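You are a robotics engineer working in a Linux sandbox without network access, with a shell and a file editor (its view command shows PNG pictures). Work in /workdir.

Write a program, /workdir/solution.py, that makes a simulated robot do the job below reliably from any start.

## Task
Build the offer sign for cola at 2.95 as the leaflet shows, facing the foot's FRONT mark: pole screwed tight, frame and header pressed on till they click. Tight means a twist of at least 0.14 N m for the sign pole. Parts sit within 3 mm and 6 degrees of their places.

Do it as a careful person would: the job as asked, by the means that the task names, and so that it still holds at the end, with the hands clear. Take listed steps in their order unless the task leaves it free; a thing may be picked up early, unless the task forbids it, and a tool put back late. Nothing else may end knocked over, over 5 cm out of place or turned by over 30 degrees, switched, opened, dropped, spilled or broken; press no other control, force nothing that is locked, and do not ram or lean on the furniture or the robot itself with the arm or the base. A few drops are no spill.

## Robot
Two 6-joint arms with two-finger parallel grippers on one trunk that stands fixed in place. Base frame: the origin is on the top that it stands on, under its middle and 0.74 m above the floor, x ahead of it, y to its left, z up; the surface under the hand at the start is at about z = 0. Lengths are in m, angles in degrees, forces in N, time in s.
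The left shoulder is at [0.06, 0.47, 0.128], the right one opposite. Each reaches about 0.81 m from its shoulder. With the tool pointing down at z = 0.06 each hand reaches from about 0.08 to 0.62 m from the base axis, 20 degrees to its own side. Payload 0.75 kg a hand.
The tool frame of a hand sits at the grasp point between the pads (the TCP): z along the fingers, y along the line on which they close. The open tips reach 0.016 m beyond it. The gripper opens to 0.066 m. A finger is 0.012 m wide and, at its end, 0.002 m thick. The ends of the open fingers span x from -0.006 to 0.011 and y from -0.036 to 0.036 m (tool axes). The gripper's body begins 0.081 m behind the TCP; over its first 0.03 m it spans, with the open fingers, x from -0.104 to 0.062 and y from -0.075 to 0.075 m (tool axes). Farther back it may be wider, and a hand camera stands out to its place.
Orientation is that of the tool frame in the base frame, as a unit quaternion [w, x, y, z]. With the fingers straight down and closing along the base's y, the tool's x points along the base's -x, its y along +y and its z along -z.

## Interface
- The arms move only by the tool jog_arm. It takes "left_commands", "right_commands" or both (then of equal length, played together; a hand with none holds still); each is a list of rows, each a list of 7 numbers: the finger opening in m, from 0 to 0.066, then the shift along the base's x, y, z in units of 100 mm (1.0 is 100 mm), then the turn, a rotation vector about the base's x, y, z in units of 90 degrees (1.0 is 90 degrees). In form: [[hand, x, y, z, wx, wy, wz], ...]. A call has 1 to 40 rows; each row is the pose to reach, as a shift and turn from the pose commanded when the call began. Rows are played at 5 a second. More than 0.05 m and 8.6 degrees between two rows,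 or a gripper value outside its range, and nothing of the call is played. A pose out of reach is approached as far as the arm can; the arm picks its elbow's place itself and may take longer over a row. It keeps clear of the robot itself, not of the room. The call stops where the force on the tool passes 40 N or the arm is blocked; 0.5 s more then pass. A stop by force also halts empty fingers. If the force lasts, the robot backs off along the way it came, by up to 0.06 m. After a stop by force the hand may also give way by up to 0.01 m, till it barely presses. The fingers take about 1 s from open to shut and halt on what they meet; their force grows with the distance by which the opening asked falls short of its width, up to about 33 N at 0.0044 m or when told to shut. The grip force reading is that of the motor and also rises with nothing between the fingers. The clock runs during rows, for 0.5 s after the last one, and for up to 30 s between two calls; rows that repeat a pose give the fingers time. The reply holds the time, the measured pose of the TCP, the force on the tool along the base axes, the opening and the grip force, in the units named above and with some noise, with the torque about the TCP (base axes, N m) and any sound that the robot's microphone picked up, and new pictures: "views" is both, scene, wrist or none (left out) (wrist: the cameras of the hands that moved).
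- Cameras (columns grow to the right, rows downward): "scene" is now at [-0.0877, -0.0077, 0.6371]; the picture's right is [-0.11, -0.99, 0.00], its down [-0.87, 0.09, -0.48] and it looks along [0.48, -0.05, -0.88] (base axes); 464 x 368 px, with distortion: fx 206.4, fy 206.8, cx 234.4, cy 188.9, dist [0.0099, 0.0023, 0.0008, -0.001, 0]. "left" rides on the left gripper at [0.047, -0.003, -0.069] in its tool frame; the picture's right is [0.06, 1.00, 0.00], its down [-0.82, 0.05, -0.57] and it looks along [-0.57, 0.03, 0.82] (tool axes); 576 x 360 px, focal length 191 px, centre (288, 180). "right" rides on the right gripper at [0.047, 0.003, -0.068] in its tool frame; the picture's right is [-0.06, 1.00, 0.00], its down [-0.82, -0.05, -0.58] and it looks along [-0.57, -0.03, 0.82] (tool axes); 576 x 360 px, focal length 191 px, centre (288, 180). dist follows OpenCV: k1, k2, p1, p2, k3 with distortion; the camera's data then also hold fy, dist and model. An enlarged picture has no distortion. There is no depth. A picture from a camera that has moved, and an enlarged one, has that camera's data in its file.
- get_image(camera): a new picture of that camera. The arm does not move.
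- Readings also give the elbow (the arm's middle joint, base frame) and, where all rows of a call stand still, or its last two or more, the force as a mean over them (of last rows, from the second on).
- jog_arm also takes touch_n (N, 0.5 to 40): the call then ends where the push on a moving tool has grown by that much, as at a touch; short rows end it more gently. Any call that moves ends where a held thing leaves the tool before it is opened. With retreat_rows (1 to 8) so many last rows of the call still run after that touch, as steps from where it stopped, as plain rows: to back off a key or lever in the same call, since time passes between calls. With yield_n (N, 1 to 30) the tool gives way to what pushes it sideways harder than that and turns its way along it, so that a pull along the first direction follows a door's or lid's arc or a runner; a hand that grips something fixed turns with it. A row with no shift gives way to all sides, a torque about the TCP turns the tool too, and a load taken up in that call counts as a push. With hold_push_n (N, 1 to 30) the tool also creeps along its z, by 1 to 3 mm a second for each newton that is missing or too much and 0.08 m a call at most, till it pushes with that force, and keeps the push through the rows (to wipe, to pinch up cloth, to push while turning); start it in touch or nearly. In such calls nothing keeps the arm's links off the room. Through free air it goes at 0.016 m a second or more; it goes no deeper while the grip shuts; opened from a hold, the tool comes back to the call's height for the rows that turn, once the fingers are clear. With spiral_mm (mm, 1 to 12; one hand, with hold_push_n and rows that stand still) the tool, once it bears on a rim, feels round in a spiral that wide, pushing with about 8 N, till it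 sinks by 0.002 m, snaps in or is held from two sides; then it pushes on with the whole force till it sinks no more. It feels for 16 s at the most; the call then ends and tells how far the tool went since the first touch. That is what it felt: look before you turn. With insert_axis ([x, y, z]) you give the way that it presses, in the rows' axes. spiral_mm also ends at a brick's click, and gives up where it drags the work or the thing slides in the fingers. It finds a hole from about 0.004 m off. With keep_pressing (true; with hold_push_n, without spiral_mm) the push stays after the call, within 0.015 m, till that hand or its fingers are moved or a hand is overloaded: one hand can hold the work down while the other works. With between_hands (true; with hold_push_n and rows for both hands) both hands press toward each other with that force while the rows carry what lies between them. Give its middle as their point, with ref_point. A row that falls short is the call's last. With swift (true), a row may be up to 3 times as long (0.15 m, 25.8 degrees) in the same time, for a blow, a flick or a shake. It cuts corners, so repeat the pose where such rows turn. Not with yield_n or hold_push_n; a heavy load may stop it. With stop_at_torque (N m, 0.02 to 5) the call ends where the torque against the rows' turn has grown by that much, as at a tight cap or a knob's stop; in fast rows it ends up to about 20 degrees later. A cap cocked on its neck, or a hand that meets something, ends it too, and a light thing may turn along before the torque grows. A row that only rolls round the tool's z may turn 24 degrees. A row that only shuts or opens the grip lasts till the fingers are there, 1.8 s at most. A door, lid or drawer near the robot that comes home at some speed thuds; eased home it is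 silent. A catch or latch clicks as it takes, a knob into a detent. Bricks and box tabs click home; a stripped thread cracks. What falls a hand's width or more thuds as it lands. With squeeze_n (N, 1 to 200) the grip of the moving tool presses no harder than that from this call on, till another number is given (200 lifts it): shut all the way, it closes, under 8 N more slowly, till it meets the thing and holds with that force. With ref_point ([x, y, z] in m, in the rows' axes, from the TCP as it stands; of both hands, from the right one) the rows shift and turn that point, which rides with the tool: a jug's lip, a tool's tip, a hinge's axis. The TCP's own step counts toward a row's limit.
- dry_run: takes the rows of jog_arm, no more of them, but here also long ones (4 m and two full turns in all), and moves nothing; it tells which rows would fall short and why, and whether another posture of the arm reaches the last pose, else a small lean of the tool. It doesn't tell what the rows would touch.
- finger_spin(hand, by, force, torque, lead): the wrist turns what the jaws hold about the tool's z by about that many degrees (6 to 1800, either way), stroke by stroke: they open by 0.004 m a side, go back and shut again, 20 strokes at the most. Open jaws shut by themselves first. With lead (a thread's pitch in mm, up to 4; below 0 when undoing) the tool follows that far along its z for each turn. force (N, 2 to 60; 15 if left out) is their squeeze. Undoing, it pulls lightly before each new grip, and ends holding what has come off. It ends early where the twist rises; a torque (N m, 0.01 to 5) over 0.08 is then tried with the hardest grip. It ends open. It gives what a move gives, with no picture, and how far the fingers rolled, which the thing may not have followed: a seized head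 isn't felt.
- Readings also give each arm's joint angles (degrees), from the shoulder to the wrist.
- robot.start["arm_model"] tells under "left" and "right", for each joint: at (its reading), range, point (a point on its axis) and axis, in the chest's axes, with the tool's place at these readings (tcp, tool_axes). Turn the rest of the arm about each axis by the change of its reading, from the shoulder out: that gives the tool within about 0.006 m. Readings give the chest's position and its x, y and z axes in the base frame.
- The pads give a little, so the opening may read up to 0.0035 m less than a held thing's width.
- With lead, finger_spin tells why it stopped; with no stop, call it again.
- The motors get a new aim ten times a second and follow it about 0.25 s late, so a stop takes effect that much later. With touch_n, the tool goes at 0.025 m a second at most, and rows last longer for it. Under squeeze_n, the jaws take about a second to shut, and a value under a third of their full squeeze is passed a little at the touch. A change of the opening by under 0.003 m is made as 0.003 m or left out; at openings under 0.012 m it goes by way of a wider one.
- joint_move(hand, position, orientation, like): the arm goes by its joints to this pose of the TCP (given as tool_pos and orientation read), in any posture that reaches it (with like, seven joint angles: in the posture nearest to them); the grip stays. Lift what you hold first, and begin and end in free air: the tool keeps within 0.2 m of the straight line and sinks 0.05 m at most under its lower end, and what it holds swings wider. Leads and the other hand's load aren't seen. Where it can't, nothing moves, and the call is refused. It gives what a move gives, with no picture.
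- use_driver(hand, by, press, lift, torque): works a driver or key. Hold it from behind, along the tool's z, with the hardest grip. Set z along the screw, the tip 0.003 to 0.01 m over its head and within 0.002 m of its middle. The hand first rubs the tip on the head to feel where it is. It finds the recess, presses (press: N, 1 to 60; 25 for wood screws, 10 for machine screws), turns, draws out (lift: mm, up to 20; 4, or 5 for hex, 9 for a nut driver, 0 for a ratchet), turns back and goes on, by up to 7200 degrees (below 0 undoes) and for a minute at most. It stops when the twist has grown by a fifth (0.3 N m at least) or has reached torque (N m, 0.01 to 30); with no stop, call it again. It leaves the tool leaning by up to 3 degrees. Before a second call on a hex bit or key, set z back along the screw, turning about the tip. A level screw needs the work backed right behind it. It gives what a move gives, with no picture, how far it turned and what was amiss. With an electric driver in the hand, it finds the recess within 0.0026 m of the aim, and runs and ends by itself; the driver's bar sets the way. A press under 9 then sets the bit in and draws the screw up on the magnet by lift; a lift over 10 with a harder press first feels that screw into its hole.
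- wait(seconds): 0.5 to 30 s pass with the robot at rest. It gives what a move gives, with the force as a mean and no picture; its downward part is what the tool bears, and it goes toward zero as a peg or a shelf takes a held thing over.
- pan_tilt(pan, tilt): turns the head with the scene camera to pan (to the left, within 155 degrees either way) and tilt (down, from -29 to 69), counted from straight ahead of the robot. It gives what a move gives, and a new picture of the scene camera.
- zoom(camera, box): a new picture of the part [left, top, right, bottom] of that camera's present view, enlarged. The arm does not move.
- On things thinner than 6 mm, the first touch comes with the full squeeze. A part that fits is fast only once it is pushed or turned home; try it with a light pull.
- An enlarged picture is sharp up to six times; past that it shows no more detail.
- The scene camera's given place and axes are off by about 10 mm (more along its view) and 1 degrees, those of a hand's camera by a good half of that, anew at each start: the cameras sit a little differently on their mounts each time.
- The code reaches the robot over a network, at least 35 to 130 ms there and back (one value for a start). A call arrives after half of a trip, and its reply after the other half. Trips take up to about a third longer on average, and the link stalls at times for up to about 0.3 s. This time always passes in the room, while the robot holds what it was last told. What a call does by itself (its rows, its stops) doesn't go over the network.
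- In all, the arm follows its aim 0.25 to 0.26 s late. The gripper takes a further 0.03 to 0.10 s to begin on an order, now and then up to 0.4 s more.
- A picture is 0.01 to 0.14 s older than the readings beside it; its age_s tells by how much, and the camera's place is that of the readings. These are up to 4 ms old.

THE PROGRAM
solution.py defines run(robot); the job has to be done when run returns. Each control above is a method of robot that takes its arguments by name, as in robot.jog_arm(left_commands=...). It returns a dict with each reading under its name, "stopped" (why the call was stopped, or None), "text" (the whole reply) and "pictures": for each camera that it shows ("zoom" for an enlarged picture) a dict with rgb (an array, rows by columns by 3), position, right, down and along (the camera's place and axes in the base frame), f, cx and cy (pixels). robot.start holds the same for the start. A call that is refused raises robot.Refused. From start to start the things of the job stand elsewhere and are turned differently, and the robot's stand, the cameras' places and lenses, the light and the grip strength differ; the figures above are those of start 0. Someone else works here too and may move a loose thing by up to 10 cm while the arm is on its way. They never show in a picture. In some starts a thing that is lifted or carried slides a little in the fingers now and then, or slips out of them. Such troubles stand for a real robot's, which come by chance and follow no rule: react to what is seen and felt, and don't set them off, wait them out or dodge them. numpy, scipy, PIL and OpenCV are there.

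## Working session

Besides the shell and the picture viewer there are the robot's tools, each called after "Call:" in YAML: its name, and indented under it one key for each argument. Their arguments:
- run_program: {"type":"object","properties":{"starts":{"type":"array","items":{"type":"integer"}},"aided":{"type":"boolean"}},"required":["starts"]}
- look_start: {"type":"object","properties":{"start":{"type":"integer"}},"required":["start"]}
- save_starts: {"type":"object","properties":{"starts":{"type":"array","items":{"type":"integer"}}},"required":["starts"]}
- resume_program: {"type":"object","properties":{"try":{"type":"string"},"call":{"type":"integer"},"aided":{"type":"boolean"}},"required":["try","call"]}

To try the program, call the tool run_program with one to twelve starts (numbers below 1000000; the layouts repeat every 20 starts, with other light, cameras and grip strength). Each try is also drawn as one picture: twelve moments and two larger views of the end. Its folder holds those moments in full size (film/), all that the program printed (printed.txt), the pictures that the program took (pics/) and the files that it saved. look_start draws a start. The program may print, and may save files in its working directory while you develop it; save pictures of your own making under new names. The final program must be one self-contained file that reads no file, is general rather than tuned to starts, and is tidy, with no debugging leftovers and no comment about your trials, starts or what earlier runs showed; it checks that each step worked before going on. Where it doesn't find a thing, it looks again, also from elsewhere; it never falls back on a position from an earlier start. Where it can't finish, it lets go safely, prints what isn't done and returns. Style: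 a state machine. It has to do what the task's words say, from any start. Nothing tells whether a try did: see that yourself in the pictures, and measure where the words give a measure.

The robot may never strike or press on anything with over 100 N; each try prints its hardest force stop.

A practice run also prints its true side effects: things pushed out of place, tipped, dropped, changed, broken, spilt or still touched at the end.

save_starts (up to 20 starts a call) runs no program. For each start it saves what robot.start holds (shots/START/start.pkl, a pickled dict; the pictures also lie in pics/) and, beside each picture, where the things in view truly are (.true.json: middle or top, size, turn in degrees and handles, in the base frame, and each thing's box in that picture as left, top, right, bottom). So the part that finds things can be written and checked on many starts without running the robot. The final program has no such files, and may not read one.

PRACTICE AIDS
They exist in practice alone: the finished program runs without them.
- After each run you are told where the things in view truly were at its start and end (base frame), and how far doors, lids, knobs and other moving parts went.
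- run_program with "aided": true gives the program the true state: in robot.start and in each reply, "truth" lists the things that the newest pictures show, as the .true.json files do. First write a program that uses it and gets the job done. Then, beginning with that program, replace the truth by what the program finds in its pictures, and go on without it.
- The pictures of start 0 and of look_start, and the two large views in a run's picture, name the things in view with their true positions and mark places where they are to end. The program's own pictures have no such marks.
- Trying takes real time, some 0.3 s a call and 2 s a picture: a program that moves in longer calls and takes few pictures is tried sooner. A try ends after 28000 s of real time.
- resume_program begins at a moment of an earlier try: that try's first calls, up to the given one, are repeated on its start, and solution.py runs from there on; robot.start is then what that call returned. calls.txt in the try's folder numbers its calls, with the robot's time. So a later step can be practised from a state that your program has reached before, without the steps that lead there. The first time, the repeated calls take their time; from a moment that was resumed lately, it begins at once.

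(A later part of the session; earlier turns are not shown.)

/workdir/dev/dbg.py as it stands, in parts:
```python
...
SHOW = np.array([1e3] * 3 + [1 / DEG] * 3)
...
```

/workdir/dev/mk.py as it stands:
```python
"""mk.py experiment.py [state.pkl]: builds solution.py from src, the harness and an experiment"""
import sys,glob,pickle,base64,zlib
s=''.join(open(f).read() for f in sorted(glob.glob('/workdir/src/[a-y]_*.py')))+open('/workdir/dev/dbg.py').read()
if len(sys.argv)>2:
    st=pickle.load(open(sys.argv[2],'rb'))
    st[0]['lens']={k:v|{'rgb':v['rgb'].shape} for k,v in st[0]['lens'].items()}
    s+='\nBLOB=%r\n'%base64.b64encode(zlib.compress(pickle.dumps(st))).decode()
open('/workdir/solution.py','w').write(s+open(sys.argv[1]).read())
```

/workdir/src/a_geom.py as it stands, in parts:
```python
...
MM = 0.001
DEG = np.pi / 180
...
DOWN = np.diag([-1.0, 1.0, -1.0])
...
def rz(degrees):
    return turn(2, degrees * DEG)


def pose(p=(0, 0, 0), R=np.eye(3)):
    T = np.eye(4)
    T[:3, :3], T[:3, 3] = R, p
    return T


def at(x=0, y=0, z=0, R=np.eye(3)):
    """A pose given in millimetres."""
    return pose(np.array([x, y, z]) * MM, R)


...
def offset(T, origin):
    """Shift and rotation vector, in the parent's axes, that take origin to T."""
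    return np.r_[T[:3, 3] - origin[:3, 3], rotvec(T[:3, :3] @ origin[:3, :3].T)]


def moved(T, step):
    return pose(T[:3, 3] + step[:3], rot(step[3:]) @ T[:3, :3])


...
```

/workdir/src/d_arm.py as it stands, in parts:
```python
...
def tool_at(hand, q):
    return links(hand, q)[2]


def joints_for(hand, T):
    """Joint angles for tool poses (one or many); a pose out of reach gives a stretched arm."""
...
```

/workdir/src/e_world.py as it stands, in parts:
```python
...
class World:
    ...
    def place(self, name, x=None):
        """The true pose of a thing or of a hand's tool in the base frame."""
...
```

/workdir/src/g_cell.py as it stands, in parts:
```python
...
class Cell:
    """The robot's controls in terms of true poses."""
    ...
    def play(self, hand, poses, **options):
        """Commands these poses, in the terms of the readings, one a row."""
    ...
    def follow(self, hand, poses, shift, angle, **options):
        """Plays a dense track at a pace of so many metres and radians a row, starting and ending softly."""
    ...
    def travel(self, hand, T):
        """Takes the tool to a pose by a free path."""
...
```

Call:
run_program:
  starts: [0,1,2,3,4,5,6,7,8,9]
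  aided: true

```text
start 0: the program ran to its end; ended at 4 s after 10 calls; force stops 0; side effects: none; picture: runs/018_start0/film.png
truly, at the start (base frame, m): sign foot middle [0.262, -0.074, 0.016], turned 81.0 degrees; cola tile middle [0.312, -0.307, 0.043], turned -126.0 degrees; number two tile middle [0.214, -0.35, 0.043], turned -126.0 degrees; number nine tile middle [0.182, -0.3, 0.043], turned -126.0 degrees; number five tile middle [0.274, -0.265, 0.043], turned -126.0 degrees; sign pole middle [0.2, 0.124, 0.013], turned 146.0 degrees; price frame middle [0.327, 0.174, 0.008], turned -105.0 degrees; sign header middle [0.423, 0.104, 0.008], turned 91.0 degrees; tea tile middle [0.265, -0.372, 0.043], turned -126.0 degrees; number seven tile middle [0.244, -0.307, 0.043], turned -126.0 degrees; number three tile middle [0.216, -0.251, 0.043], turned -126.0 degrees; tile holder middle [0.244, -0.307, 0.011], turned -126.0 degrees; leaflet middle [0.615, -0.093, 0.133], turned -96.0 degrees
truly, at the end (base frame, m): sign foot middle [0.262, -0.074, 0.016], turned 81.0 degrees; cola tile middle [0.312, -0.307, 0.043], turned -126.0 degrees; number two tile middle [0.214, -0.35, 0.043], turned -126.0 degrees; number nine tile middle [0.182, -0.3, 0.043], turned -126.0 degrees; number five tile middle [0.274, -0.265, 0.043], turned -126.0 degrees; sign pole middle [0.2, 0.124, 0.013], turned 146.0 degrees; price frame middle [0.327, 0.174, 0.008], turned -105.0 degrees; sign header middle [0.423, 0.104, 0.008], turned 91.0 degrees; tea tile middle [0.265, -0.372, 0.043], turned -126.0 degrees; number seven tile middle [0.244, -0.307, 0.043], turned -126.0 degrees; tile holder middle [0.244, -0.307, 0.011], turned -126.0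 degrees; number three tile middle [0.216, -0.251, 0.043], turned -126.0 degrees

start 1: the program ran to its end; ended at 6 s after 10 calls; force stops 0; side effects: none; picture: runs/018_start1/film.png
truly, at the start (base frame, m): sign foot middle [0.175, 0.051, 0.016], turned 173.0 degrees; cola tile middle [0.235, -0.106, 0.043], turned -69.0 degrees; number two tile middle [0.217, -0.211, 0.043], turned -69.0 degrees; number nine tile middle [0.157, -0.21, 0.043], turned -69.0 degrees; number five tile middle [0.18, -0.114, 0.043], turned -69.0 degrees; sign pole middle [0.16, 0.184, 0.013], turned 30.0 degrees; price frame middle [0.257, 0.246, 0.042], turned -78.0 degrees; sign header middle [0.369, 0.277, 0.019], turned -84.0 degrees; tea tile middle [0.264, -0.181, 0.043], turned -69.0 degrees; number seven tile middle [0.198, -0.163, 0.043], turned -69.0 degrees; tile holder middle [0.198, -0.163, 0.011], turned -69.0 degrees; number three tile middle [0.136, -0.154, 0.043], turned -69.0 degrees; leaflet middle [0.527, -0.028, 0.133], turned -84.0 degrees
truly, at the end (base frame, m): sign foot middle [0.175, 0.051, 0.016], turned 173.0 degrees; cola tile middle [0.235, -0.106, 0.043], turned -69.0 degrees; number two tile middle [0.217, -0.211, 0.043], turned -69.0 degrees; number nine tile middle [0.157, -0.21, 0.043], turned -69.0 degrees; number five tile middle [0.18, -0.114, 0.043], turned -69.0 degrees; sign pole middle [0.16, 0.184, 0.013], turned 30.0 degrees; price frame middle [0.257, 0.246, 0.042], turned -78.0 degrees; sign header middle [0.369, 0.277, 0.019], turned -84.0 degrees; tea tile middle [0.264, -0.181, 0.043], turned -69.0 degrees; number seven tile middle [0.198, -0.163, 0.043], turned -69.0 degrees; tile holder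 middle [0.198, -0.163, 0.011], turned -69.0 degrees; number three tile middle [0.136, -0.154, 0.043], turned -69.0 degrees

start 2: the program ran to its end; ended at 6 s after 10 calls; force stops 0; side effects: none; picture: runs/018_start2/film.png
truly, at the start (base frame, m): sign foot middle [0.125, 0.043, 0.016], turned 82.0 degrees; cola tile middle [0.313, -0.221, 0.043], turned -87.0 degrees; number two tile middle [0.263, -0.316, 0.043], turned -87.0 degrees; number nine tile middle [0.207, -0.297, 0.043], turned -87.0 degrees; number five tile middle [0.258, -0.212, 0.043], turned -87.0 degrees; sign pole middle [0.162, 0.198, 0.013], turned 3.0 degrees; price frame middle [0.246, 0.249, 0.042], turned -97.0 degrees; sign header middle [0.368, 0.247, 0.019], turned -97.0 degrees; tea tile middle [0.317, -0.301, 0.043], turned -87.0 degrees; number seven tile middle [0.26, -0.264, 0.043], turned -87.0 degrees; tile holder middle [0.26, -0.264, 0.011], turned -87.0 degrees; number three tile middle [0.204, -0.237, 0.043], turned -87.0 degrees; leaflet middle [0.54, 0.053, 0.133], turned -91.0 degrees
truly, at the end (base frame, m): sign foot middle [0.125, 0.043, 0.016], turned 82.0 degrees; cola tile middle [0.313, -0.221, 0.043], turned -87.0 degrees; number two tile middle [0.263, -0.316, 0.043], turned -87.0 degrees; number nine tile middle [0.207, -0.297, 0.043], turned -87.0 degrees; number five tile middle [0.258, -0.212, 0.043], turned -87.0 degrees; sign pole middle [0.162, 0.198, 0.013], turned 3.0 degrees; price frame middle [0.246, 0.249, 0.042], turned -97.0 degrees; sign header middle [0.368, 0.247, 0.019], turned -97.0 degrees; tea tile middle [0.317, -0.301, 0.043], turned -87.0 degrees; number seven tile middle [0.26, -0.264,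 0.043], turned -87.0 degrees; tile holder middle [0.26, -0.264, 0.011], turned -87.0 degrees; number three tile middle [0.204, -0.237, 0.043], turned -87.0 degrees

start 3: the program ran to its end; ended at 4 s after 10 calls; force stops 0; side effects: none; picture: runs/018_start3/film.png
truly, at the start (base frame, m): sign foot middle [0.263, -0.104, 0.016], turned -92.0 degrees; cola tile middle [0.373, -0.271, 0.043], turned -66.0 degrees; number two tile middle [0.359, -0.377, 0.043], turned -66.0 degrees; number nine tile middle [0.3, -0.379, 0.043], turned -66.0 degrees; number five tile middle [0.318, -0.282, 0.043], turned -66.0 degrees; sign pole middle [0.118, -0.047, 0.013], turned 48.0 degrees; price frame middle [0.275, 0.15, 0.042], turned -90.0 degrees; sign header middle [0.407, 0.133, 0.008], turned -100.0 degrees; number three tile middle [0.276, -0.324, 0.043], turned -66.0 degrees; number seven tile middle [0.338, -0.33, 0.043], turned -66.0 degrees; tea tile middle [0.405, -0.344, 0.043], turned -66.0 degrees; tile holder middle [0.338, -0.33, 0.011], turned -66.0 degrees; leaflet middle [0.595, -0.153, 0.133], turned -90.0 degrees
truly, at the end (base frame, m): sign foot middle [0.263, -0.104, 0.016], turned -92.0 degrees; cola tile middle [0.373, -0.271, 0.043], turned -66.0 degrees; number two tile middle [0.359, -0.377, 0.043], turned -66.0 degrees; number nine tile middle [0.3, -0.379, 0.043], turned -66.0 degrees; number five tile middle [0.318, -0.282, 0.043], turned -66.0 degrees; sign pole middle [0.118, -0.047, 0.013], turned 48.0 degrees; price frame middle [0.275, 0.15, 0.042], turned -90.0 degrees; sign header middle [0.407, 0.133, 0.008], turned -100.0 degrees; number seven tile middle [0.338, -0.33, 0.043], turned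 -66.0 degrees; tea tile middle [0.405, -0.344, 0.043], turned -66.0 degrees; number three tile middle [0.276, -0.324, 0.043], turned -66.0 degrees; tile holder middle [0.338, -0.33, 0.011], turned -66.0 degrees; leaflet middle [0.595, -0.153, 0.133], turned -90.0 degrees

start 4: the program ran to its end; ended at 6 s after 10 calls; force stops 0; side effects: none; picture: runs/018_start4/film.png
truly, at the start (base frame, m): sign foot middle [0.222, 0.062, 0.016], turned -104.0 degrees; cola tile middle [0.258, -0.166, 0.043], turned -66.0 degrees; number two tile middle [0.246, -0.273, 0.043], turned -66.0 degrees; number nine tile middle [0.187, -0.275, 0.043], turned -66.0 degrees; number five tile middle [0.203, -0.178, 0.043], turned -66.0 degrees; sign pole middle [0.189, 0.22, 0.013], turned -60.0 degrees; price frame middle [0.302, 0.277, 0.042], turned -84.0 degrees; sign header middle [0.384, 0.297, 0.019], turned -73.0 degrees; tea tile middle [0.291, -0.239, 0.043], turned -66.0 degrees; number seven tile middle [0.225, -0.225, 0.043], turned -66.0 degrees; number three tile middle [0.162, -0.221, 0.043], turned -66.0 degrees; leaflet middle [0.567, 0.152, 0.133], turned -97.0 degrees; tile holder middle [0.225, -0.225, 0.011], turned -66.0 degrees
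truly, at the end (base frame, m): sign foot middle [0.222, 0.062, 0.016], turned -104.0 degrees; cola tile middle [0.258, -0.166, 0.043], turned -66.0 degrees; number two tile middle [0.246, -0.273, 0.043], turned -66.0 degrees; number nine tile middle [0.187, -0.275, 0.043], turned -66.0 degrees; number five tile middle [0.203, -0.178, 0.043], turned -66.0 degrees; sign pole middle [0.189, 0.22, 0.013], turned -60.0 degrees; price frame middle [0.302, 0.277, 0.042], turned -84.0 degrees; sign header middle [0.384, 0.297, 0.019], turned -73.0 degrees; tea tile middle [0.291, -0.239, 0.043], turned -66.0 degrees; number seven tile middle [0.225, -0.225, 0.043], turned -66.0 degrees; tile holder middle [0.225, -0.225, 0.011], turned -66.0 degrees; number three tile middle [0.162, -0.221, 0.043], turned -66.0 degrees; leaflet middle [0.567, 0.152, 0.133], turned -97.0 degrees

start 5: the program ran to its end; ended at 6 s after 10 calls; force stops 0; side effects: none; picture: runs/018_start5/film.png
truly, at the start (base frame, m): sign foot middle [0.357, 0.014, 0.016], turned -72.0 degrees; cola tile middle [0.407, -0.184, 0.043], turned -89.0 degrees; number two tile middle [0.354, -0.277, 0.043], turned -89.0 degrees; number nine tile middle [0.298, -0.256, 0.043], turned -89.0 degrees; number five tile middle [0.352, -0.173, 0.043], turned -89.0 degrees; sign pole middle [0.371, 0.165, 0.013], turned -76.0 degrees; price frame middle [0.251, 0.253, 0.042], turned -85.0 degrees; sign header middle [0.374, 0.347, 0.019], turned -74.0 degrees; number seven tile middle [0.353, -0.225, 0.043], turned -89.0 degrees; tea tile middle [0.408, -0.264, 0.043], turned -89.0 degrees; number three tile middle [0.297, -0.196, 0.043], turned -89.0 degrees; tile holder middle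 [0.353, -0.225, 0.011], turned -89.0 degrees; leaflet middle [0.666, -0.049, 0.133], turned -98.0 degrees
truly, at the end (base frame, m): sign foot middle [0.357, 0.014, 0.016], turned -72.0 degrees; cola tile middle [0.407, -0.184, 0.043], turned -89.0 degrees; number two tile middle [0.354, -0.277, 0.043], turned -89.0 degrees; number nine tile middle [0.298, -0.256, 0.043], turned -89.0 degrees; number five tile middle [0.352, -0.173, 0.043], turned -89.0 degrees; sign pole middle [0.371, 0.165, 0.013], turned -76.0 degrees; price frame middle [0.251, 0.253, 0.042], turned -85.0 degrees; sign header middle [0.374, 0.347, 0.019], turned -74.0 degrees; tea tile middle [0.408, -0.264, 0.043], turned -89.0 degrees; number seven tile middle [0.353, -0.225, 0.043], turned -89.0 degrees; tile holder middle [0.353, -0.225, 0.011], turned -89.0 degrees; number three tile middle [0.297, -0.196, 0.043], turned -89.0 degrees

start 6: the program ran to its end; ended at 3 s after 10 calls; force stops 0; side effects: none; picture: runs/018_start6/film.png
truly, at the start (base frame, m): sign foot middle [0.19, -0.124, 0.016], turned -175.0 degrees; cola tile middle [0.339, -0.341, 0.043], turned -111.0 degrees; number two tile middle [0.255, -0.408, 0.043], turned -111.0 degrees; number nine tile middle [0.212, -0.368, 0.043], turned -111.0 degrees; number five tile middle [0.292, -0.311, 0.043], turned -111.0 degrees; sign pole middle [0.165, 0.037, 0.013], turned -152.0 degrees; price frame middle [0.358, 0.174, 0.042], turned -82.0 degrees; sign header middle [0.481, 0.058, 0.008], turned 73.0 degrees; number seven tile middle [0.274, -0.359, 0.043], turned -111.0 degrees; tea tile middle [0.311, -0.416, 0.043], turned -111.0 degrees; number three tile middle [0.233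, -0.311, 0.043], turned -111.0 degrees; tile holder middle [0.274, -0.359, 0.011], turned -111.0 degrees
truly, at the end (base frame, m): sign foot middle [0.19, -0.124, 0.016], turned -175.0 degrees; cola tile middle [0.339, -0.341, 0.043], turned -111.0 degrees; number two tile middle [0.255, -0.408, 0.043], turned -111.0 degrees; number nine tile middle [0.212, -0.368, 0.043], turned -111.0 degrees; number five tile middle [0.292, -0.311, 0.043], turned -111.0 degrees; sign pole middle [0.165, 0.037, 0.013], turned -152.0 degrees; price frame middle [0.358, 0.174, 0.042], turned -82.0 degrees; sign header middle [0.481, 0.058, 0.008], turned 73.0 degrees; tea tile middle [0.311, -0.416, 0.043], turned -111.0 degrees; number seven tile middle [0.274, -0.359, 0.043], turned -111.0 degrees; tile holder middle [0.274, -0.359, 0.011], turned -111.0 degrees; number three tile middle [0.233, -0.311, 0.043], turned -111.0 degrees

start 7: the program ran to its end; ended at 5 s after 10 calls; force stops 0; side effects: none; picture: runs/018_start7/film.png
truly, at the start (base frame, m): sign foot middle [0.322, -0.061, 0.016], turned 36.0 degrees; cola tile middle [0.459, -0.259, 0.043], turned -110.0 degrees; number two tile middle [0.375, -0.326, 0.043], turned -110.0 degrees; number nine tile middle [0.331, -0.286, 0.043], turned -110.0 degrees; number five tile middle [0.412, -0.228, 0.043], turned -110.0 degrees; sign pole middle [0.203, 0.084, 0.013], turned -136.0 degrees; price frame middle [0.325, 0.2, 0.042], turned -90.0 degrees; sign header middle [0.418, 0.182, 0.008], turned -67.0 degrees; number seven tile middle [0.393, -0.277, 0.043], turned -110.0 degrees; tea tile middle [0.431, -0.334, 0.043], turned -110.0 degrees; number three tile middle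 [0.352, -0.23, 0.043], turned -110.0 degrees; tile holder middle [0.393, -0.277, 0.011], turned -110.0 degrees; leaflet middle [0.654, -0.041, 0.133], turned -91.0 degrees
truly, at the end (base frame, m): sign foot middle [0.322, -0.061, 0.016], turned 36.0 degrees; cola tile middle [0.459, -0.259, 0.043], turned -110.0 degrees; number two tile middle [0.375, -0.326, 0.043], turned -110.0 degrees; number nine tile middle [0.331, -0.286, 0.043], turned -110.0 degrees; number five tile middle [0.412, -0.228, 0.043], turned -110.0 degrees; sign pole middle [0.203, 0.084, 0.013], turned -136.0 degrees; price frame middle [0.325, 0.2, 0.042], turned -90.0 degrees; sign header middle [0.418, 0.182, 0.008], turned -67.0 degrees; tea tile middle [0.431, -0.334, 0.043], turned -110.0 degrees; number seven tile middle [0.393, -0.277, 0.043], turned -110.0 degrees; tile holder middle [0.393, -0.277, 0.011], turned -110.0 degrees; number three tile middle [0.352, -0.23, 0.043], turned -110.0 degrees

start 8: the program ran to its end; ended at 3 s after 10 calls; force stops 0; side effects: none; picture: runs/018_start8/film.png
truly, at the start (base frame, m): sign foot middle [0.232, -0.095, 0.016], turned 167.0 degrees; cola tile middle [0.409, -0.353, 0.043], turned -108.0 degrees; number two tile middle [0.328, -0.423, 0.043], turned -108.0 degrees; number nine tile middle [0.283, -0.385, 0.043], turned -108.0 degrees; number five tile middle [0.361, -0.324, 0.043], turned -108.0 degrees; sign pole middle [0.175, 0.049, 0.013], turned -95.0 degrees; price frame middle [0.325, 0.1, 0.042], turned -90.0 degrees; sign header middle [0.446, 0.075, 0.008], turned 68.0 degrees; tea tile middle [0.384, -0.429, 0.043], turned -108.0 degrees; number seven tile middle [0.344,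 -0.373, 0.043], turned -108.0 degrees; number three tile middle [0.302, -0.328, 0.043], turned -108.0 degrees; tile holder middle [0.344, -0.373, 0.011], turned -108.0 degrees
truly, at the end (base frame, m): sign foot middle [0.232, -0.095, 0.016], turned 167.0 degrees; cola tile middle [0.409, -0.353, 0.043], turned -108.0 degrees; number two tile middle [0.328, -0.423, 0.043], turned -108.0 degrees; number nine tile middle [0.283, -0.385, 0.043], turned -108.0 degrees; number five tile middle [0.361, -0.324, 0.043], turned -108.0 degrees; sign pole middle [0.175, 0.049, 0.013], turned -95.0 degrees; price frame middle [0.325, 0.1, 0.042], turned -90.0 degrees; sign header middle [0.446, 0.075, 0.008], turned 68.0 degrees; tea tile middle [0.384, -0.429, 0.043], turned -108.0 degrees; number seven tile middle [0.344, -0.373, 0.043], turned -108.0 degrees; number three tile middle [0.302, -0.328, 0.043], turned -108.0 degrees; tile holder middle [0.344, -0.373, 0.011], turned -108.0 degrees

start 9: the program ran to its end; ended at 6 s after 10 calls; force stops 0; side effects: none; picture: runs/018_start9/film.png
truly, at the start (base frame, m): sign foot middle [0.197, 0.038, 0.016], turned -38.0 degrees; cola tile middle [0.292, -0.175, 0.043], turned -82.0 degrees; number two tile middle [0.25, -0.273, 0.043], turned -82.0 degrees; number nine tile middle [0.193, -0.259, 0.043], turned -82.0 degrees; number five tile middle [0.236, -0.17, 0.043], turned -82.0 degrees; sign pole middle [0.115, 0.242, 0.013], turned 101.0 degrees; price frame middle [0.313, 0.302, 0.042], turned -92.0 degrees; sign header middle [0.362, 0.243, 0.019], turned -87.0 degrees; tea tile middle [0.303, -0.254, 0.043], turned -82.0 degrees; leaflet middle [0.499, 0.119, 0.133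], turned -92.0 degrees; number seven tile middle [0.243, -0.222, 0.043], turned -82.0 degrees; tile holder middle [0.243, -0.222, 0.011], turned -82.0 degrees; number three tile middle [0.184, -0.2, 0.043], turned -82.0 degrees
truly, at the end (base frame, m): sign foot middle [0.197, 0.038, 0.016], turned -38.0 degrees; cola tile middle [0.292, -0.175, 0.043], turned -82.0 degrees; number two tile middle [0.25, -0.273, 0.043], turned -82.0 degrees; number nine tile middle [0.193, -0.259, 0.043], turned -82.0 degrees; number five tile middle [0.236, -0.17, 0.043], turned -82.0 degrees; sign pole middle [0.115, 0.242, 0.013], turned 101.0 degrees; price frame middle [0.313, 0.302, 0.042], turned -92.0 degrees; sign header middle [0.362, 0.243, 0.019], turned -87.0 degrees; tea tile middle [0.303, -0.254, 0.043], turned -82.0 degrees; number seven tile middle [0.243, -0.222, 0.043], turned -82.0 degrees; tile holder middle [0.243, -0.222, 0.011], turned -82.0 degrees; number three tile middle [0.184, -0.2, 0.043], turned -82.0 degrees; leaflet middle [0.499, 0.119, 0.133], turned -92.0 degrees
```

Call:
run_program:
  starts: [10,11,12,13,14,15,16,17,18,19]
  aided: true

```text
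start 10: the program ran to its end; ended at 4 s after 10 calls; force stops 0; side effects: none; picture: runs/019_start10/film.png
truly, at the start (base frame, m): sign foot middle [0.17, -0.027, 0.016], turned 57.0 degrees; cola tile middle [0.158, -0.244, 0.043], turned -99.0 degrees; number two tile middle [0.089, -0.326, 0.043], turned -99.0 degrees; number nine tile middle [0.038, -0.295, 0.043], turned -99.0 degrees; number five tile middle [0.106, -0.223, 0.043], turned -99.0 degrees; sign pole middle [-0.017, 0.156, 0.013], turned -170.0 degrees; price frame middle [0.032, 0.2, 0.008], turned -104.0 degrees; sign header middle [0.21, 0.282, 0.019], turned -85.0 degrees; tea tile middle [0.145, -0.323, 0.043], turned -99.0 degrees; number seven tile middle [0.097, -0.274, 0.043], turned -99.0 degrees; tile holder middle [0.097, -0.274, 0.011], turned -99.0 degrees; number three tile middle [0.048, -0.236, 0.043], turned -99.0 degrees
truly, at the end (base frame, m): sign foot middle [0.17, -0.027, 0.016], turned 57.0 degrees; cola tile middle [0.158, -0.244, 0.043], turned -99.0 degrees; number two tile middle [0.089, -0.326, 0.043], turned -99.0 degrees; number nine tile middle [0.038, -0.295, 0.043], turned -99.0 degrees; number five tile middle [0.106, -0.223, 0.043], turned -99.0 degrees; sign pole middle [-0.017, 0.156, 0.013], turned -170.0 degrees; price frame middle [0.032, 0.2, 0.008], turned -104.0 degrees; sign header middle [0.21, 0.282, 0.019], turned -85.0 degrees; tea tile middle [0.145, -0.323, 0.043], turned -99.0 degrees; number seven tile middle [0.097, -0.274, 0.043], turned -99.0 degrees; tile holder middle [0.097, -0.274, 0.011], turned -99.0 degrees; number three tile middle [0.048, -0.236, 0.043], turned -99.0 degrees

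start 11: the program ran to its end; ended at 7 s after 10 calls; force stops 0; side effects: none; picture: runs/019_start11/film.png
truly, at the start (base frame, m): sign foot middle [0.322, -0.021, 0.016], turned -115.0 degrees; cola tile middle [0.388, -0.25, 0.043], turned -98.0 degrees; number two tile middle [0.32, -0.333, 0.043], turned -98.0 degrees; number nine tile middle [0.269, -0.304, 0.043], turned -98.0 degrees; number five tile middle [0.335, -0.23, 0.043], turned -98.0 degrees; sign pole middle [0.286, 0.137, 0.013], turned 125.0 degrees; price frame middle [0.269, 0.279, 0.008], turned 98.0 degrees; sign header middle [0.424, 0.214, 0.019], turned -83.0 degrees; number three tile middle [0.277, -0.244, 0.043], turned -98.0 degrees; number seven tile middle [0.328, -0.282, 0.043], turned -98.0 degrees; tile holder middle [0.328, -0.282, 0.011], turned -98.0 degrees; tea tile middle [0.376, -0.329, 0.043], turned -98.0 degrees; leaflet middle [0.604, -0.091, 0.133], turned -90.0 degrees
truly, at the end (base frame, m): sign foot middle [0.322, -0.021, 0.016], turned -115.0 degrees; cola tile middle [0.388, -0.25, 0.043], turned -98.0 degrees; number two tile middle [0.32, -0.333, 0.043], turned -98.0 degrees; number nine tile middle [0.269, -0.304, 0.043], turned -98.0 degrees; number five tile middle [0.335, -0.23, 0.043], turned -98.0 degrees; sign pole middle [0.286, 0.137, 0.013], turned 125.0 degrees; price frame middle [0.269, 0.279, 0.008], turned 98.0 degrees; sign header middle [0.424, 0.214, 0.019], turned -83.0 degrees; tea tile middle [0.376, -0.329, 0.043], turned -98.0 degrees; number seven tile middle [0.328, -0.282, 0.043], turned -98.0 degrees; tile holder middle [0.328, -0.282, 0.011], turned -98.0 degrees; number three tile middle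 [0.277, -0.244, 0.043], turned -98.0 degrees

start 12: the program ran to its end; ended at 7 s after 10 calls; force stops 0; side effects: none; picture: runs/019_start12/film.png
truly, at the start (base frame, m): sign foot middle [0.181, -0.011, 0.016], turned -36.0 degrees; cola tile middle [0.183, -0.216, 0.043], turned -101.0 degrees; number two tile middle [0.112, -0.296, 0.043], turned -101.0 degrees; number nine tile middle [0.062, -0.265, 0.043], turned -101.0 degrees; number five tile middle [0.131, -0.194, 0.043], turned -101.0 degrees; sign pole middle [0.035, 0.12, 0.013], turned 129.0 degrees; price frame middle [0.241, 0.212, 0.008], turned 102.0 degrees; sign header middle [0.339, 0.235, 0.019], turned -92.0 degrees; leaflet middle [0.496, -0.012, 0.133], turned -97.0 degrees; tea tile middle [0.168, -0.294, 0.043], turned -101.0 degrees; number three tile middle [0.073, -0.206, 0.043], turned -101.0 degrees; number seven tile middle [0.121, -0.245, 0.043], turned -101.0 degrees; tile holder middle [0.121, -0.245, 0.011], turned -101.0 degrees
truly, at the end (base frame, m): sign foot middle [0.181, -0.011, 0.016], turned -36.0 degrees; cola tile middle [0.183, -0.216, 0.043], turned -101.0 degrees; number two tile middle [0.112, -0.296, 0.043], turned -101.0 degrees; number nine tile middle [0.062, -0.265, 0.043], turned -101.0 degrees; number five tile middle [0.131, -0.194, 0.043], turned -101.0 degrees; sign pole middle [0.035, 0.12, 0.013], turned 129.0 degrees; price frame middle [0.241, 0.212, 0.008], turned 102.0 degrees; sign header middle [0.339, 0.235, 0.019], turned -92.0 degrees; tea tile middle [0.168, -0.294, 0.043], turned -101.0 degrees; number seven tile middle [0.121, -0.245, 0.043], turned -101.0 degrees; tile holder middle [0.121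, -0.245, 0.011], turned -101.0 degrees; number three tile middle [0.073, -0.206, 0.043], turned -101.0 degrees

start 13: the program ran to its end; ended at 6 s after 10 calls; force stops 0; side effects: none; picture: runs/019_start13/film.png
truly, at the start (base frame, m): sign foot middle [0.263, 0.002, 0.016], turned -63.0 degrees; cola tile middle [0.353, -0.239, 0.043], turned -122.0 degrees; number two tile middle [0.258, -0.288, 0.043], turned -122.0 degrees; number nine tile middle [0.223, -0.24, 0.043], turned -122.0 degrees; number five tile middle [0.313, -0.2, 0.043], turned -122.0 degrees; sign pole middle [0.139, 0.091, 0.037], turned -94.0 degrees; price frame middle [0.207, 0.282, 0.042], turned -67.0 degrees; sign header middle [0.34, 0.227, 0.019], turned -114.0 degrees; number three tile middle [0.255, -0.19, 0.043], turned -122.0 degrees; number seven tile middle [0.285, -0.244, 0.043], turned -122.0 degrees; tea tile middle [0.311, -0.307, 0.043], turned -122.0 degrees; tile holder middle [0.285, -0.244, 0.011], turned -122.0 degrees; leaflet middle [0.574, -0.053, 0.133], turned -101.0 degrees
truly, at the end (base frame, m): sign foot middle [0.263, 0.002, 0.016], turned -63.0 degrees; cola tile middle [0.353, -0.239, 0.043], turned -122.0 degrees; number two tile middle [0.258, -0.288, 0.043], turned -122.0 degrees; number nine tile middle [0.223, -0.24, 0.043], turned -122.0 degrees; number five tile middle [0.313, -0.2, 0.043], turned -122.0 degrees; sign pole middle [0.139, 0.091, 0.037], turned -94.0 degrees; price frame middle [0.207, 0.282, 0.042], turned -67.0 degrees; sign header middle [0.34, 0.227, 0.019], turned -114.0 degrees; tea tile middle [0.311, -0.307, 0.043], turned -122.0 degrees; number seven tile middle [0.285,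 -0.244, 0.043], turned -122.0 degrees; tile holder middle [0.285, -0.244, 0.011], turned -122.0 degrees; number three tile middle [0.255, -0.19, 0.043], turned -122.0 degrees

start 14: the program ran to its end; ended at 6 s after 10 calls; force stops 0; side effects: none; picture: runs/019_start14/film.png
truly, at the start (base frame, m): sign foot middle [0.215, 0.029, 0.016], turned -169.0 degrees; cola tile middle [0.282, -0.186, 0.043], turned -102.0 degrees; number two tile middle [0.209, -0.265, 0.043], turned -102.0 degrees; number nine tile middle [0.16, -0.231, 0.043], turned -102.0 degrees; number five tile middle [0.231, -0.163, 0.043], turned -102.0 degrees; sign pole middle [0.239, 0.198, 0.013], turned -96.0 degrees; price frame middle [0.241, 0.368, 0.008], turned -113.0 degrees; sign header middle [0.358, 0.271, 0.019], turned -84.0 degrees; number seven tile middle [0.22, -0.214, 0.043], turned -102.0 degrees; tea tile middle [0.265, -0.264, 0.043], turned -102.0 degrees; number three tile middle [0.173, -0.173, 0.043], turned -102.0 degrees; tile holder middle [0.22, -0.214, 0.011], turned -102.0 degrees; leaflet middle [0.498, 0.02, 0.133], turned -89.0 degrees
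truly, at the end (base frame, m): sign foot middle [0.215, 0.029, 0.016], turned -169.0 degrees; cola tile middle [0.282, -0.186, 0.043], turned -102.0 degrees; number two tile middle [0.209, -0.265, 0.043], turned -102.0 degrees; number nine tile middle [0.16, -0.231, 0.043], turned -102.0 degrees; number five tile middle [0.231, -0.163, 0.043], turned -102.0 degrees; sign pole middle [0.239, 0.198, 0.013], turned -96.0 degrees; price frame middle [0.241, 0.368, 0.008], turned -113.0 degrees; sign header middle [0.358, 0.271, 0.019], turned -84.0 degrees; tea tile middle [0.265, -0.264, 0.043], turned -102.0 degrees; number seven tile middle [0.22, -0.214, 0.043], turned -102.0 degrees; tile holder middle [0.22, -0.214, 0.011], turned -102.0 degrees; number three tile middle [0.173, -0.173, 0.043], turned -102.0 degrees

start 15: the program ran to its end; ended at 6 s after 10 calls; force stops 0; side effects: none; picture: runs/019_start15/film.png
truly, at the start (base frame, m): sign foot middle [0.213, 0.031, 0.016], turned 69.0 degrees; cola tile middle [0.308, -0.133, 0.043], turned -59.0 degrees; number two tile middle [0.307, -0.24, 0.043], turned -59.0 degrees; number nine tile middle [0.249, -0.249, 0.043], turned -59.0 degrees; number five tile middle [0.254, -0.15, 0.043], turned -59.0 degrees; sign pole middle [0.152, 0.188, 0.013], turned 1.0 degrees; price frame middle [0.253, 0.337, 0.042], turned -102.0 degrees; sign header middle [0.363, 0.298, 0.008], turned 70.0 degrees; tea tile middle [0.349, -0.201, 0.043], turned -59.0 degrees; number seven tile middle [0.281, -0.195, 0.043], turned -59.0 degrees; number three tile middle [0.218, -0.197, 0.043], turned -59.0 degrees; tile holder middle [0.281, -0.195, 0.011], turned -59.0 degrees; leaflet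 middle [0.55, -0.048, 0.133], turned -81.0 degrees
truly, at the end (base frame, m): sign foot middle [0.213, 0.031, 0.016], turned 69.0 degrees; cola tile middle [0.308, -0.133, 0.043], turned -59.0 degrees; number two tile middle [0.307, -0.24, 0.043], turned -59.0 degrees; number nine tile middle [0.249, -0.249, 0.043], turned -59.0 degrees; number five tile middle [0.254, -0.15, 0.043], turned -59.0 degrees; sign pole middle [0.152, 0.188, 0.013], turned 1.0 degrees; price frame middle [0.253, 0.337, 0.042], turned -102.0 degrees; sign header middle [0.363, 0.298, 0.008], turned 70.0 degrees; tea tile middle [0.349, -0.201, 0.043], turned -59.0 degrees; number seven tile middle [0.281, -0.195, 0.043], turned -59.0 degrees; number three tile middle [0.218, -0.197, 0.043], turned -59.0 degrees; tile holder middle [0.281, -0.195, 0.011], turned -59.0 degrees

start 16: the program ran to its end; ended at 6 s after 10 calls; force stops 0; side effects: none; picture: runs/019_start16/film.png
truly, at the start (base frame, m): sign foot middle [0.192, 0.052, 0.016], turned 172.0 degrees; cola tile middle [0.253, -0.165, 0.043], turned -105.0 degrees; number two tile middle [0.176, -0.239, 0.043], turned -105.0 degrees; number nine tile middle [0.129, -0.203, 0.043], turned -105.0 degrees; number five tile middle [0.203, -0.138, 0.043], turned -105.0 degrees; sign pole middle [0.146, 0.218, 0.037], turned -110.0 degrees; price frame middle [0.281, 0.244, 0.008], turned -103.0 degrees; sign header middle [0.399, 0.277, 0.008], turned 82.0 degrees; tea tile middle [0.232, -0.242, 0.043], turned -105.0 degrees; number seven tile middle [0.19, -0.189, 0.043], turned -105.0 degrees; tile holder middle [0.19, -0.189, 0.011], turned -105.0 degrees; number three tile middle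 [0.145, -0.145, 0.043], turned -105.0 degrees; leaflet middle [0.582, 0.145, 0.133], turned -93.0 degrees
truly, at the end (base frame, m): sign foot middle [0.192, 0.052, 0.016], turned 172.0 degrees; cola tile middle [0.253, -0.165, 0.043], turned -105.0 degrees; number two tile middle [0.176, -0.239, 0.043], turned -105.0 degrees; number nine tile middle [0.129, -0.203, 0.043], turned -105.0 degrees; number five tile middle [0.203, -0.138, 0.043], turned -105.0 degrees; sign pole middle [0.146, 0.218, 0.037], turned -110.0 degrees; price frame middle [0.281, 0.244, 0.008], turned -103.0 degrees; sign header middle [0.399, 0.277, 0.008], turned 82.0 degrees; tea tile middle [0.232, -0.242, 0.043], turned -105.0 degrees; number seven tile middle [0.19, -0.189, 0.043], turned -105.0 degrees; tile holder middle [0.19, -0.189, 0.011], turned -105.0 degrees; leaflet middle [0.582, 0.145, 0.133], turned -93.0 degrees; number three tile middle [0.145, -0.145, 0.043], turned -105.0 degrees

start 17: the program ran to its end; ended at 3 s after 10 calls; force stops 0; side effects: none; picture: runs/019_start17/film.png
truly, at the start (base frame, m): sign foot middle [0.264, -0.149, 0.016], turned -12.0 degrees; cola tile middle [0.362, -0.343, 0.043], turned -113.0 degrees; number two tile middle [0.276, -0.407, 0.043], turned -113.0 degrees; number nine tile middle [0.234, -0.365, 0.043], turned -113.0 degrees; number five tile middle [0.316, -0.311, 0.043], turned -113.0 degrees; sign pole middle [0.189, 0.077, 0.013], turned -111.0 degrees; price frame middle [0.288, 0.179, 0.042], turned -104.0 degrees; sign header middle [0.399, 0.081, 0.019], turned -80.0 degrees; tea tile middle [0.331, -0.417, 0.043], turned -113.0 degrees; number seven tile middle [0.296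, -0.359, 0.043], turned -113.0 degrees; number three tile middle [0.257, -0.31, 0.043], turned -113.0 degrees; tile holder middle [0.296, -0.359, 0.011], turned -113.0 degrees
truly, at the end (base frame, m): sign foot middle [0.264, -0.149, 0.016], turned -12.0 degrees; cola tile middle [0.362, -0.343, 0.043], turned -113.0 degrees; number two tile middle [0.276, -0.407, 0.043], turned -113.0 degrees; number nine tile middle [0.234, -0.365, 0.043], turned -113.0 degrees; number five tile middle [0.316, -0.311, 0.043], turned -113.0 degrees; sign pole middle [0.189, 0.077, 0.013], turned -111.0 degrees; price frame middle [0.288, 0.179, 0.042], turned -104.0 degrees; sign header middle [0.399, 0.081, 0.019], turned -80.0 degrees; tea tile middle [0.331, -0.417, 0.043], turned -113.0 degrees; number seven tile middle [0.296, -0.359, 0.043], turned -113.0 degrees; tile holder middle [0.296, -0.359, 0.011], turned -113.0 degrees; number three tile middle [0.257, -0.31, 0.043], turned -113.0 degrees

start 18: the program ran to its end; ended at 6 s after 10 calls; force stops 0; side effects: none; picture: runs/019_start18/film.png
truly, at the start (base frame, m): sign foot middle [0.159, 0.061, 0.016], turned -104.0 degrees; cola tile middle [0.281, -0.11, 0.043], turned -96.0 degrees; number two tile middle [0.216, -0.196, 0.043], turned -96.0 degrees; number nine tile middle [0.164, -0.168, 0.043], turned -96.0 degrees; number five tile middle [0.227, -0.092, 0.043], turned -96.0 degrees; sign pole middle [0.079, 0.208, 0.013], turned 4.0 degrees; price frame middle [0.214, 0.342, 0.042], turned -86.0 degrees; sign header middle [0.293, 0.189, 0.019], turned -86.0 degrees; leaflet middle [0.532, -0.06, 0.133], turned -91.0 degrees; tea tile middle [0.272, -0.19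, 0.043], turned -96.0 degrees; number seven tile middle [0.222, -0.144, 0.043], turned -96.0 degrees; number three tile middle [0.17, -0.109, 0.043], turned -96.0 degrees; tile holder middle [0.222, -0.144, 0.011], turned -96.0 degrees
truly, at the end (base frame, m): sign foot middle [0.159, 0.061, 0.016], turned -104.0 degrees; cola tile middle [0.281, -0.11, 0.043], turned -96.0 degrees; number two tile middle [0.216, -0.196, 0.043], turned -96.0 degrees; number nine tile middle [0.164, -0.168, 0.043], turned -96.0 degrees; number five tile middle [0.227, -0.092, 0.043], turned -96.0 degrees; sign pole middle [0.079, 0.208, 0.013], turned 4.0 degrees; price frame middle [0.214, 0.342, 0.042], turned -86.0 degrees; sign header middle [0.293, 0.189, 0.019], turned -86.0 degrees; tea tile middle [0.272, -0.19, 0.043], turned -96.0 degrees; number seven tile middle [0.222, -0.144, 0.043], turned -96.0 degrees; tile holder middle [0.222, -0.144, 0.011], turned -96.0 degrees

start 19: the program ran to its end; ended at 6 s after 10 calls; force stops 0; side effects: none; picture: runs/019_start19/film.png
truly, at the start (base frame, m): sign foot middle [0.314, -0.011, 0.016], turned 15.0 degrees; cola tile middle [0.413, -0.216, 0.043], turned -87.0 degrees; number two tile middle [0.362, -0.31, 0.043], turned -87.0 degrees; number nine tile middle [0.306, -0.291, 0.043], turned -87.0 degrees; number five tile middle [0.357, -0.206, 0.043], turned -87.0 degrees; sign pole middle [0.11, 0.105, 0.013], turned -52.0 degrees; price frame middle [0.156, 0.231, 0.008], turned -87.0 degrees; sign header middle [0.374, 0.184, 0.008], turned 87.0 degrees; number three tile middle [0.303, -0.231, 0.043], turned -87.0 degrees; leaflet middle [0.59, 0.077, 0.133], turned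 -94.0 degrees; number seven tile middle [0.36, -0.258, 0.043], turned -87.0 degrees; tea tile middle [0.416, -0.296, 0.043], turned -87.0 degrees; tile holder middle [0.36, -0.258, 0.011], turned -87.0 degrees
truly, at the end (base frame, m): sign foot middle [0.314, -0.011, 0.016], turned 15.0 degrees; cola tile middle [0.413, -0.216, 0.043], turned -87.0 degrees; number two tile middle [0.362, -0.31, 0.043], turned -87.0 degrees; number nine tile middle [0.306, -0.291, 0.043], turned -87.0 degrees; number five tile middle [0.357, -0.206, 0.043], turned -87.0 degrees; sign pole middle [0.11, 0.105, 0.013], turned -52.0 degrees; price frame middle [0.156, 0.231, 0.008], turned -87.0 degrees; sign header middle [0.374, 0.184, 0.008], turned 87.0 degrees; tea tile middle [0.416, -0.296, 0.043], turned -87.0 degrees; number seven tile middle [0.36, -0.258, 0.043], turned -87.0 degrees; number three tile middle [0.303, -0.231, 0.043], turned -87.0 degrees; tile holder middle [0.36, -0.258, 0.011], turned -87.0 degrees
```

```bash
cd /workdir; cat > dev/p9.py <<'EOF'
def run(robot):
    c=Cell(robot); w=c.world; h='left'
    rng=np.random.default_rng(1)
    def err(T): return offset(w.place(h),T)*SHOW
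    for name,P in (('far',(330,40,215)),('mid',(280,90,215))):
        T0=at(*P,rz(30)@DOWN)
        c.travel(h,pose([0,0,.03])@T0)
        for label,back,n in (('z only',None,4),('joint 4 rows',(1,-1.5,-1.5,1.5,1.5,3),4),('joint 8 rows',(1,-1.5,-1.5,1.5,1.5,3),8),('joint2 4 rows',(1,-2.5,1.5,1.5,1.5,3),4)):
            print('==',name,label)
            lag=np.zeros(6)
            for i in range(6):
                T=moved(T0,np.r_[rng.normal(0,1,3)*MM,0,0,0]) if i>2 else T0
                q=joints_for(h,T)
                b=np.array(back)*DEG if back else joints_for(h,pose([0,0,.025])@T)-q
                c.follow(h,[tool_at(h,q+lag+b)],.015,4*DEG)
                c.play(h,[tool_at(h,q+lag+b*(1-(k+1)/n)) for k in range(n)])
                e=w.joints[h]-q
                print('  ',err(T),'joints',e/DEG,'lag',lag/DEG)
                lag-=e*(1 if i==0 else .7)
EOF
python3 dev/mk.py dev/p9.py
```

```text
(no output)
```

Call:
run_program:
  starts: [6]

```text
start 6: the program ran to its end; ended at 136 s after 98 calls; force stops 0; side effects: none; picture: runs/020_start6/film.png
truly, at the start (base frame, m): sign foot middle [0.19, -0.124, 0.016], turned -175.0 degrees; cola tile middle [0.339, -0.341, 0.043], turned -111.0 degrees; number two tile middle [0.255, -0.408, 0.043], turned -111.0 degrees; number nine tile middle [0.212, -0.368, 0.043], turned -111.0 degrees; number five tile middle [0.292, -0.311, 0.043], turned -111.0 degrees; sign pole middle [0.165, 0.037, 0.013], turned -152.0 degrees; price frame middle [0.358, 0.174, 0.042], turned -82.0 degrees; sign header middle [0.481, 0.058, 0.008], turned 73.0 degrees; number seven tile middle [0.274, -0.359, 0.043], turned -111.0 degrees; tea tile middle [0.311, -0.416, 0.043], turned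 -111.0 degrees; number three tile middle [0.233, -0.311, 0.043], turned -111.0 degrees; tile holder middle [0.274, -0.359, 0.011], turned -111.0 degrees
truly, at the end (base frame, m): sign foot middle [0.19, -0.124, 0.016], turned -175.0 degrees; cola tile middle [0.339, -0.341, 0.043], turned -111.0 degrees; number two tile middle [0.255, -0.408, 0.043], turned -111.0 degrees; number nine tile middle [0.212, -0.368, 0.043], turned -111.0 degrees; number five tile middle [0.292, -0.311, 0.043], turned -111.0 degrees; sign pole middle [0.165, 0.037, 0.013], turned -152.0 degrees; price frame middle [0.358, 0.174, 0.042], turned -82.0 degrees; sign header middle [0.481, 0.058, 0.008], turned 73.0 degrees; number seven tile middle [0.274, -0.359, 0.043], turned -111.0 degrees; tea tile middle [0.311, -0.416, 0.043], turned -111.0 degrees; number three tile middle [0.233, -0.311, 0.043], turned -111.0 degrees; tile holder middle [0.274, -0.359, 0.011], turned -111.0 degrees
-0.05 -0.15 -0.18 -0.25] lag [ 0.48 -1.54  0.95 -1.   -1.2   0.4 ]
   [-0.03  0.84  4.5  -0.11 -0.03 -0.2 ] joints [ 0.07 -0.19 -0.58 -0.03  0.66  0.27] lag [ 0.46 -1.31  0.98 -0.89 -1.07  0.57]
== mid joint 4 rows
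   [ 1.3   1.1   4.2   0.87 -0.6   0.02] joints [-0.21  0.33 -1.29  0.95  1.41 -0.17] lag [0. 0. 0. 0. 0. 0.]
   [ 0.5   0.4  -1.9   0.14 -0.08 -0.09] joints [ 0.02  0.02  0.33  0.14 -0.27  0.12] lag [ 0.21 -0.33  1.29 -0.95 -1.41  0.17]
   [0.3  0.2  1.   0.   0.   0.02] joints [ 0.05  0.01 -0.2   0.    0.19  0.03] lag [ 0.2  -0.35  1.05 -1.05 -1.22  0.08]
   [-1.1   0.36 -0.79 -0.14  0.08  0.16] joints [-0.04 -0.25  0.52 -0.14 -0.35 -0.2 ] lag [ 0.17 -0.35  1.19 -1.05 -1.36  0.06]
   [ 0.21 -0.19  0.18 -0.   -0.    0.02] joints [ 0.01  0.06 -0.12  0.    0.06 -0.01] lag [ 0.19 -0.17  0.83 -0.95 -1.11  0.2 ]
   [-0.08 -0.23 -0.4   0.06 -0.22 -0.09] joints [-0.13 -0.01  0.1   0.22 -0.14 -0.02] lag [ 0.19 -0.22  0.91 -0.95 -1.15  0.21]
== mid joint 8 rows
   [ 1.5   0.9   3.4   0.76 -0.63 -0.34] joints [-0.19  0.29 -1.08  0.93  1.13  0.21] lag [0. 0. 0. 0. 0. 0.]
   [-1.4  -0.6  -0.2   0.31 -0.27  0.6 ] joints [-0.38  0.06 -0.05  0.39  0.13 -0.96] lag [ 0.19 -0.29  1.08 -0.93 -1.13 -0.21]
   [ 0.7   0.7  -0.    0.11  0.03  0.02] joints [ 0.11  0.03 -0.04  0.03  0.12  0.09] lag [ 0.45 -0.34  1.11 -1.2  -1.21  0.46]
   [-0.18 -0.33 -1.31 -0.14  0.08  0.13] joints [ 0.02 -0.03  0.3  -0.14 -0.35 -0.11] lag [ 0.38 -0.36  1.14 -1.22 -1.3   0.39]
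   [-0.38  0.35 -0.29  0.25 -0.05 -0.2 ] joints [-0.1   0.04  0.    0.17  0.15  0.11] lag [ 0.36 -0.33  0.93 -1.12 -1.06  0.47]
   [ 0.95  0.63  0.78 -0.08 -0.14  0.13] joints [ 0.11 -0.11  0.01  0.08 -0.04 -0.01] lag [ 0.43 -0.36  0.93 -1.24 -1.16  0.39]
== mid joint2 4 rows
   [-0.1   2.5  -0.9   1.9  -0.44 -0.09] joints [-0.45  0.59 -0.67  1.33  1.51 -0.28] lag [0. 0. 0. 0. 0. 0.]
   [-0.4   1.8   0.2  -0.17  0.19  0.02] joints [ 0.19 -0.41  0.57 -0.25 -0.2   0.16] lag [ 0.45 -0.59  0.67 -1.33 -1.51  0.28]
   [ 0.3  -0.7   0.4  -0.28  0.16  0.27] joints [ 0.12  0.05 -0.14 -0.28 -0.06 -0.17] lag [ 0.32 -0.3   0.27 -1.15 -1.37  0.17]
   [-0.69 -0.3   0.17  0.03 -0.11  0.02] joints [-0.15 -0.04  0.02  0.11 -0.02 -0.16] lag [ 0.24 -0.33  0.37 -0.95 -1.32  0.28]
   [ 1.46 -0.06 -0.55  0.11  0.03  0.02] joints [ 0.15  0.25 -0.26  0.03  0.12  0.13] lag [ 0.34 -0.3   0.35 -1.03 -1.31  0.39]
   [-0.65 -0.22 -0.9   0.03 -0.11  0.02] joints [-0.14 -0.06  0.26  0.11 -0.23 -0.15] lag [ 0.24 -0.47  0.53 -1.05 -1.4   0.3 ]
```

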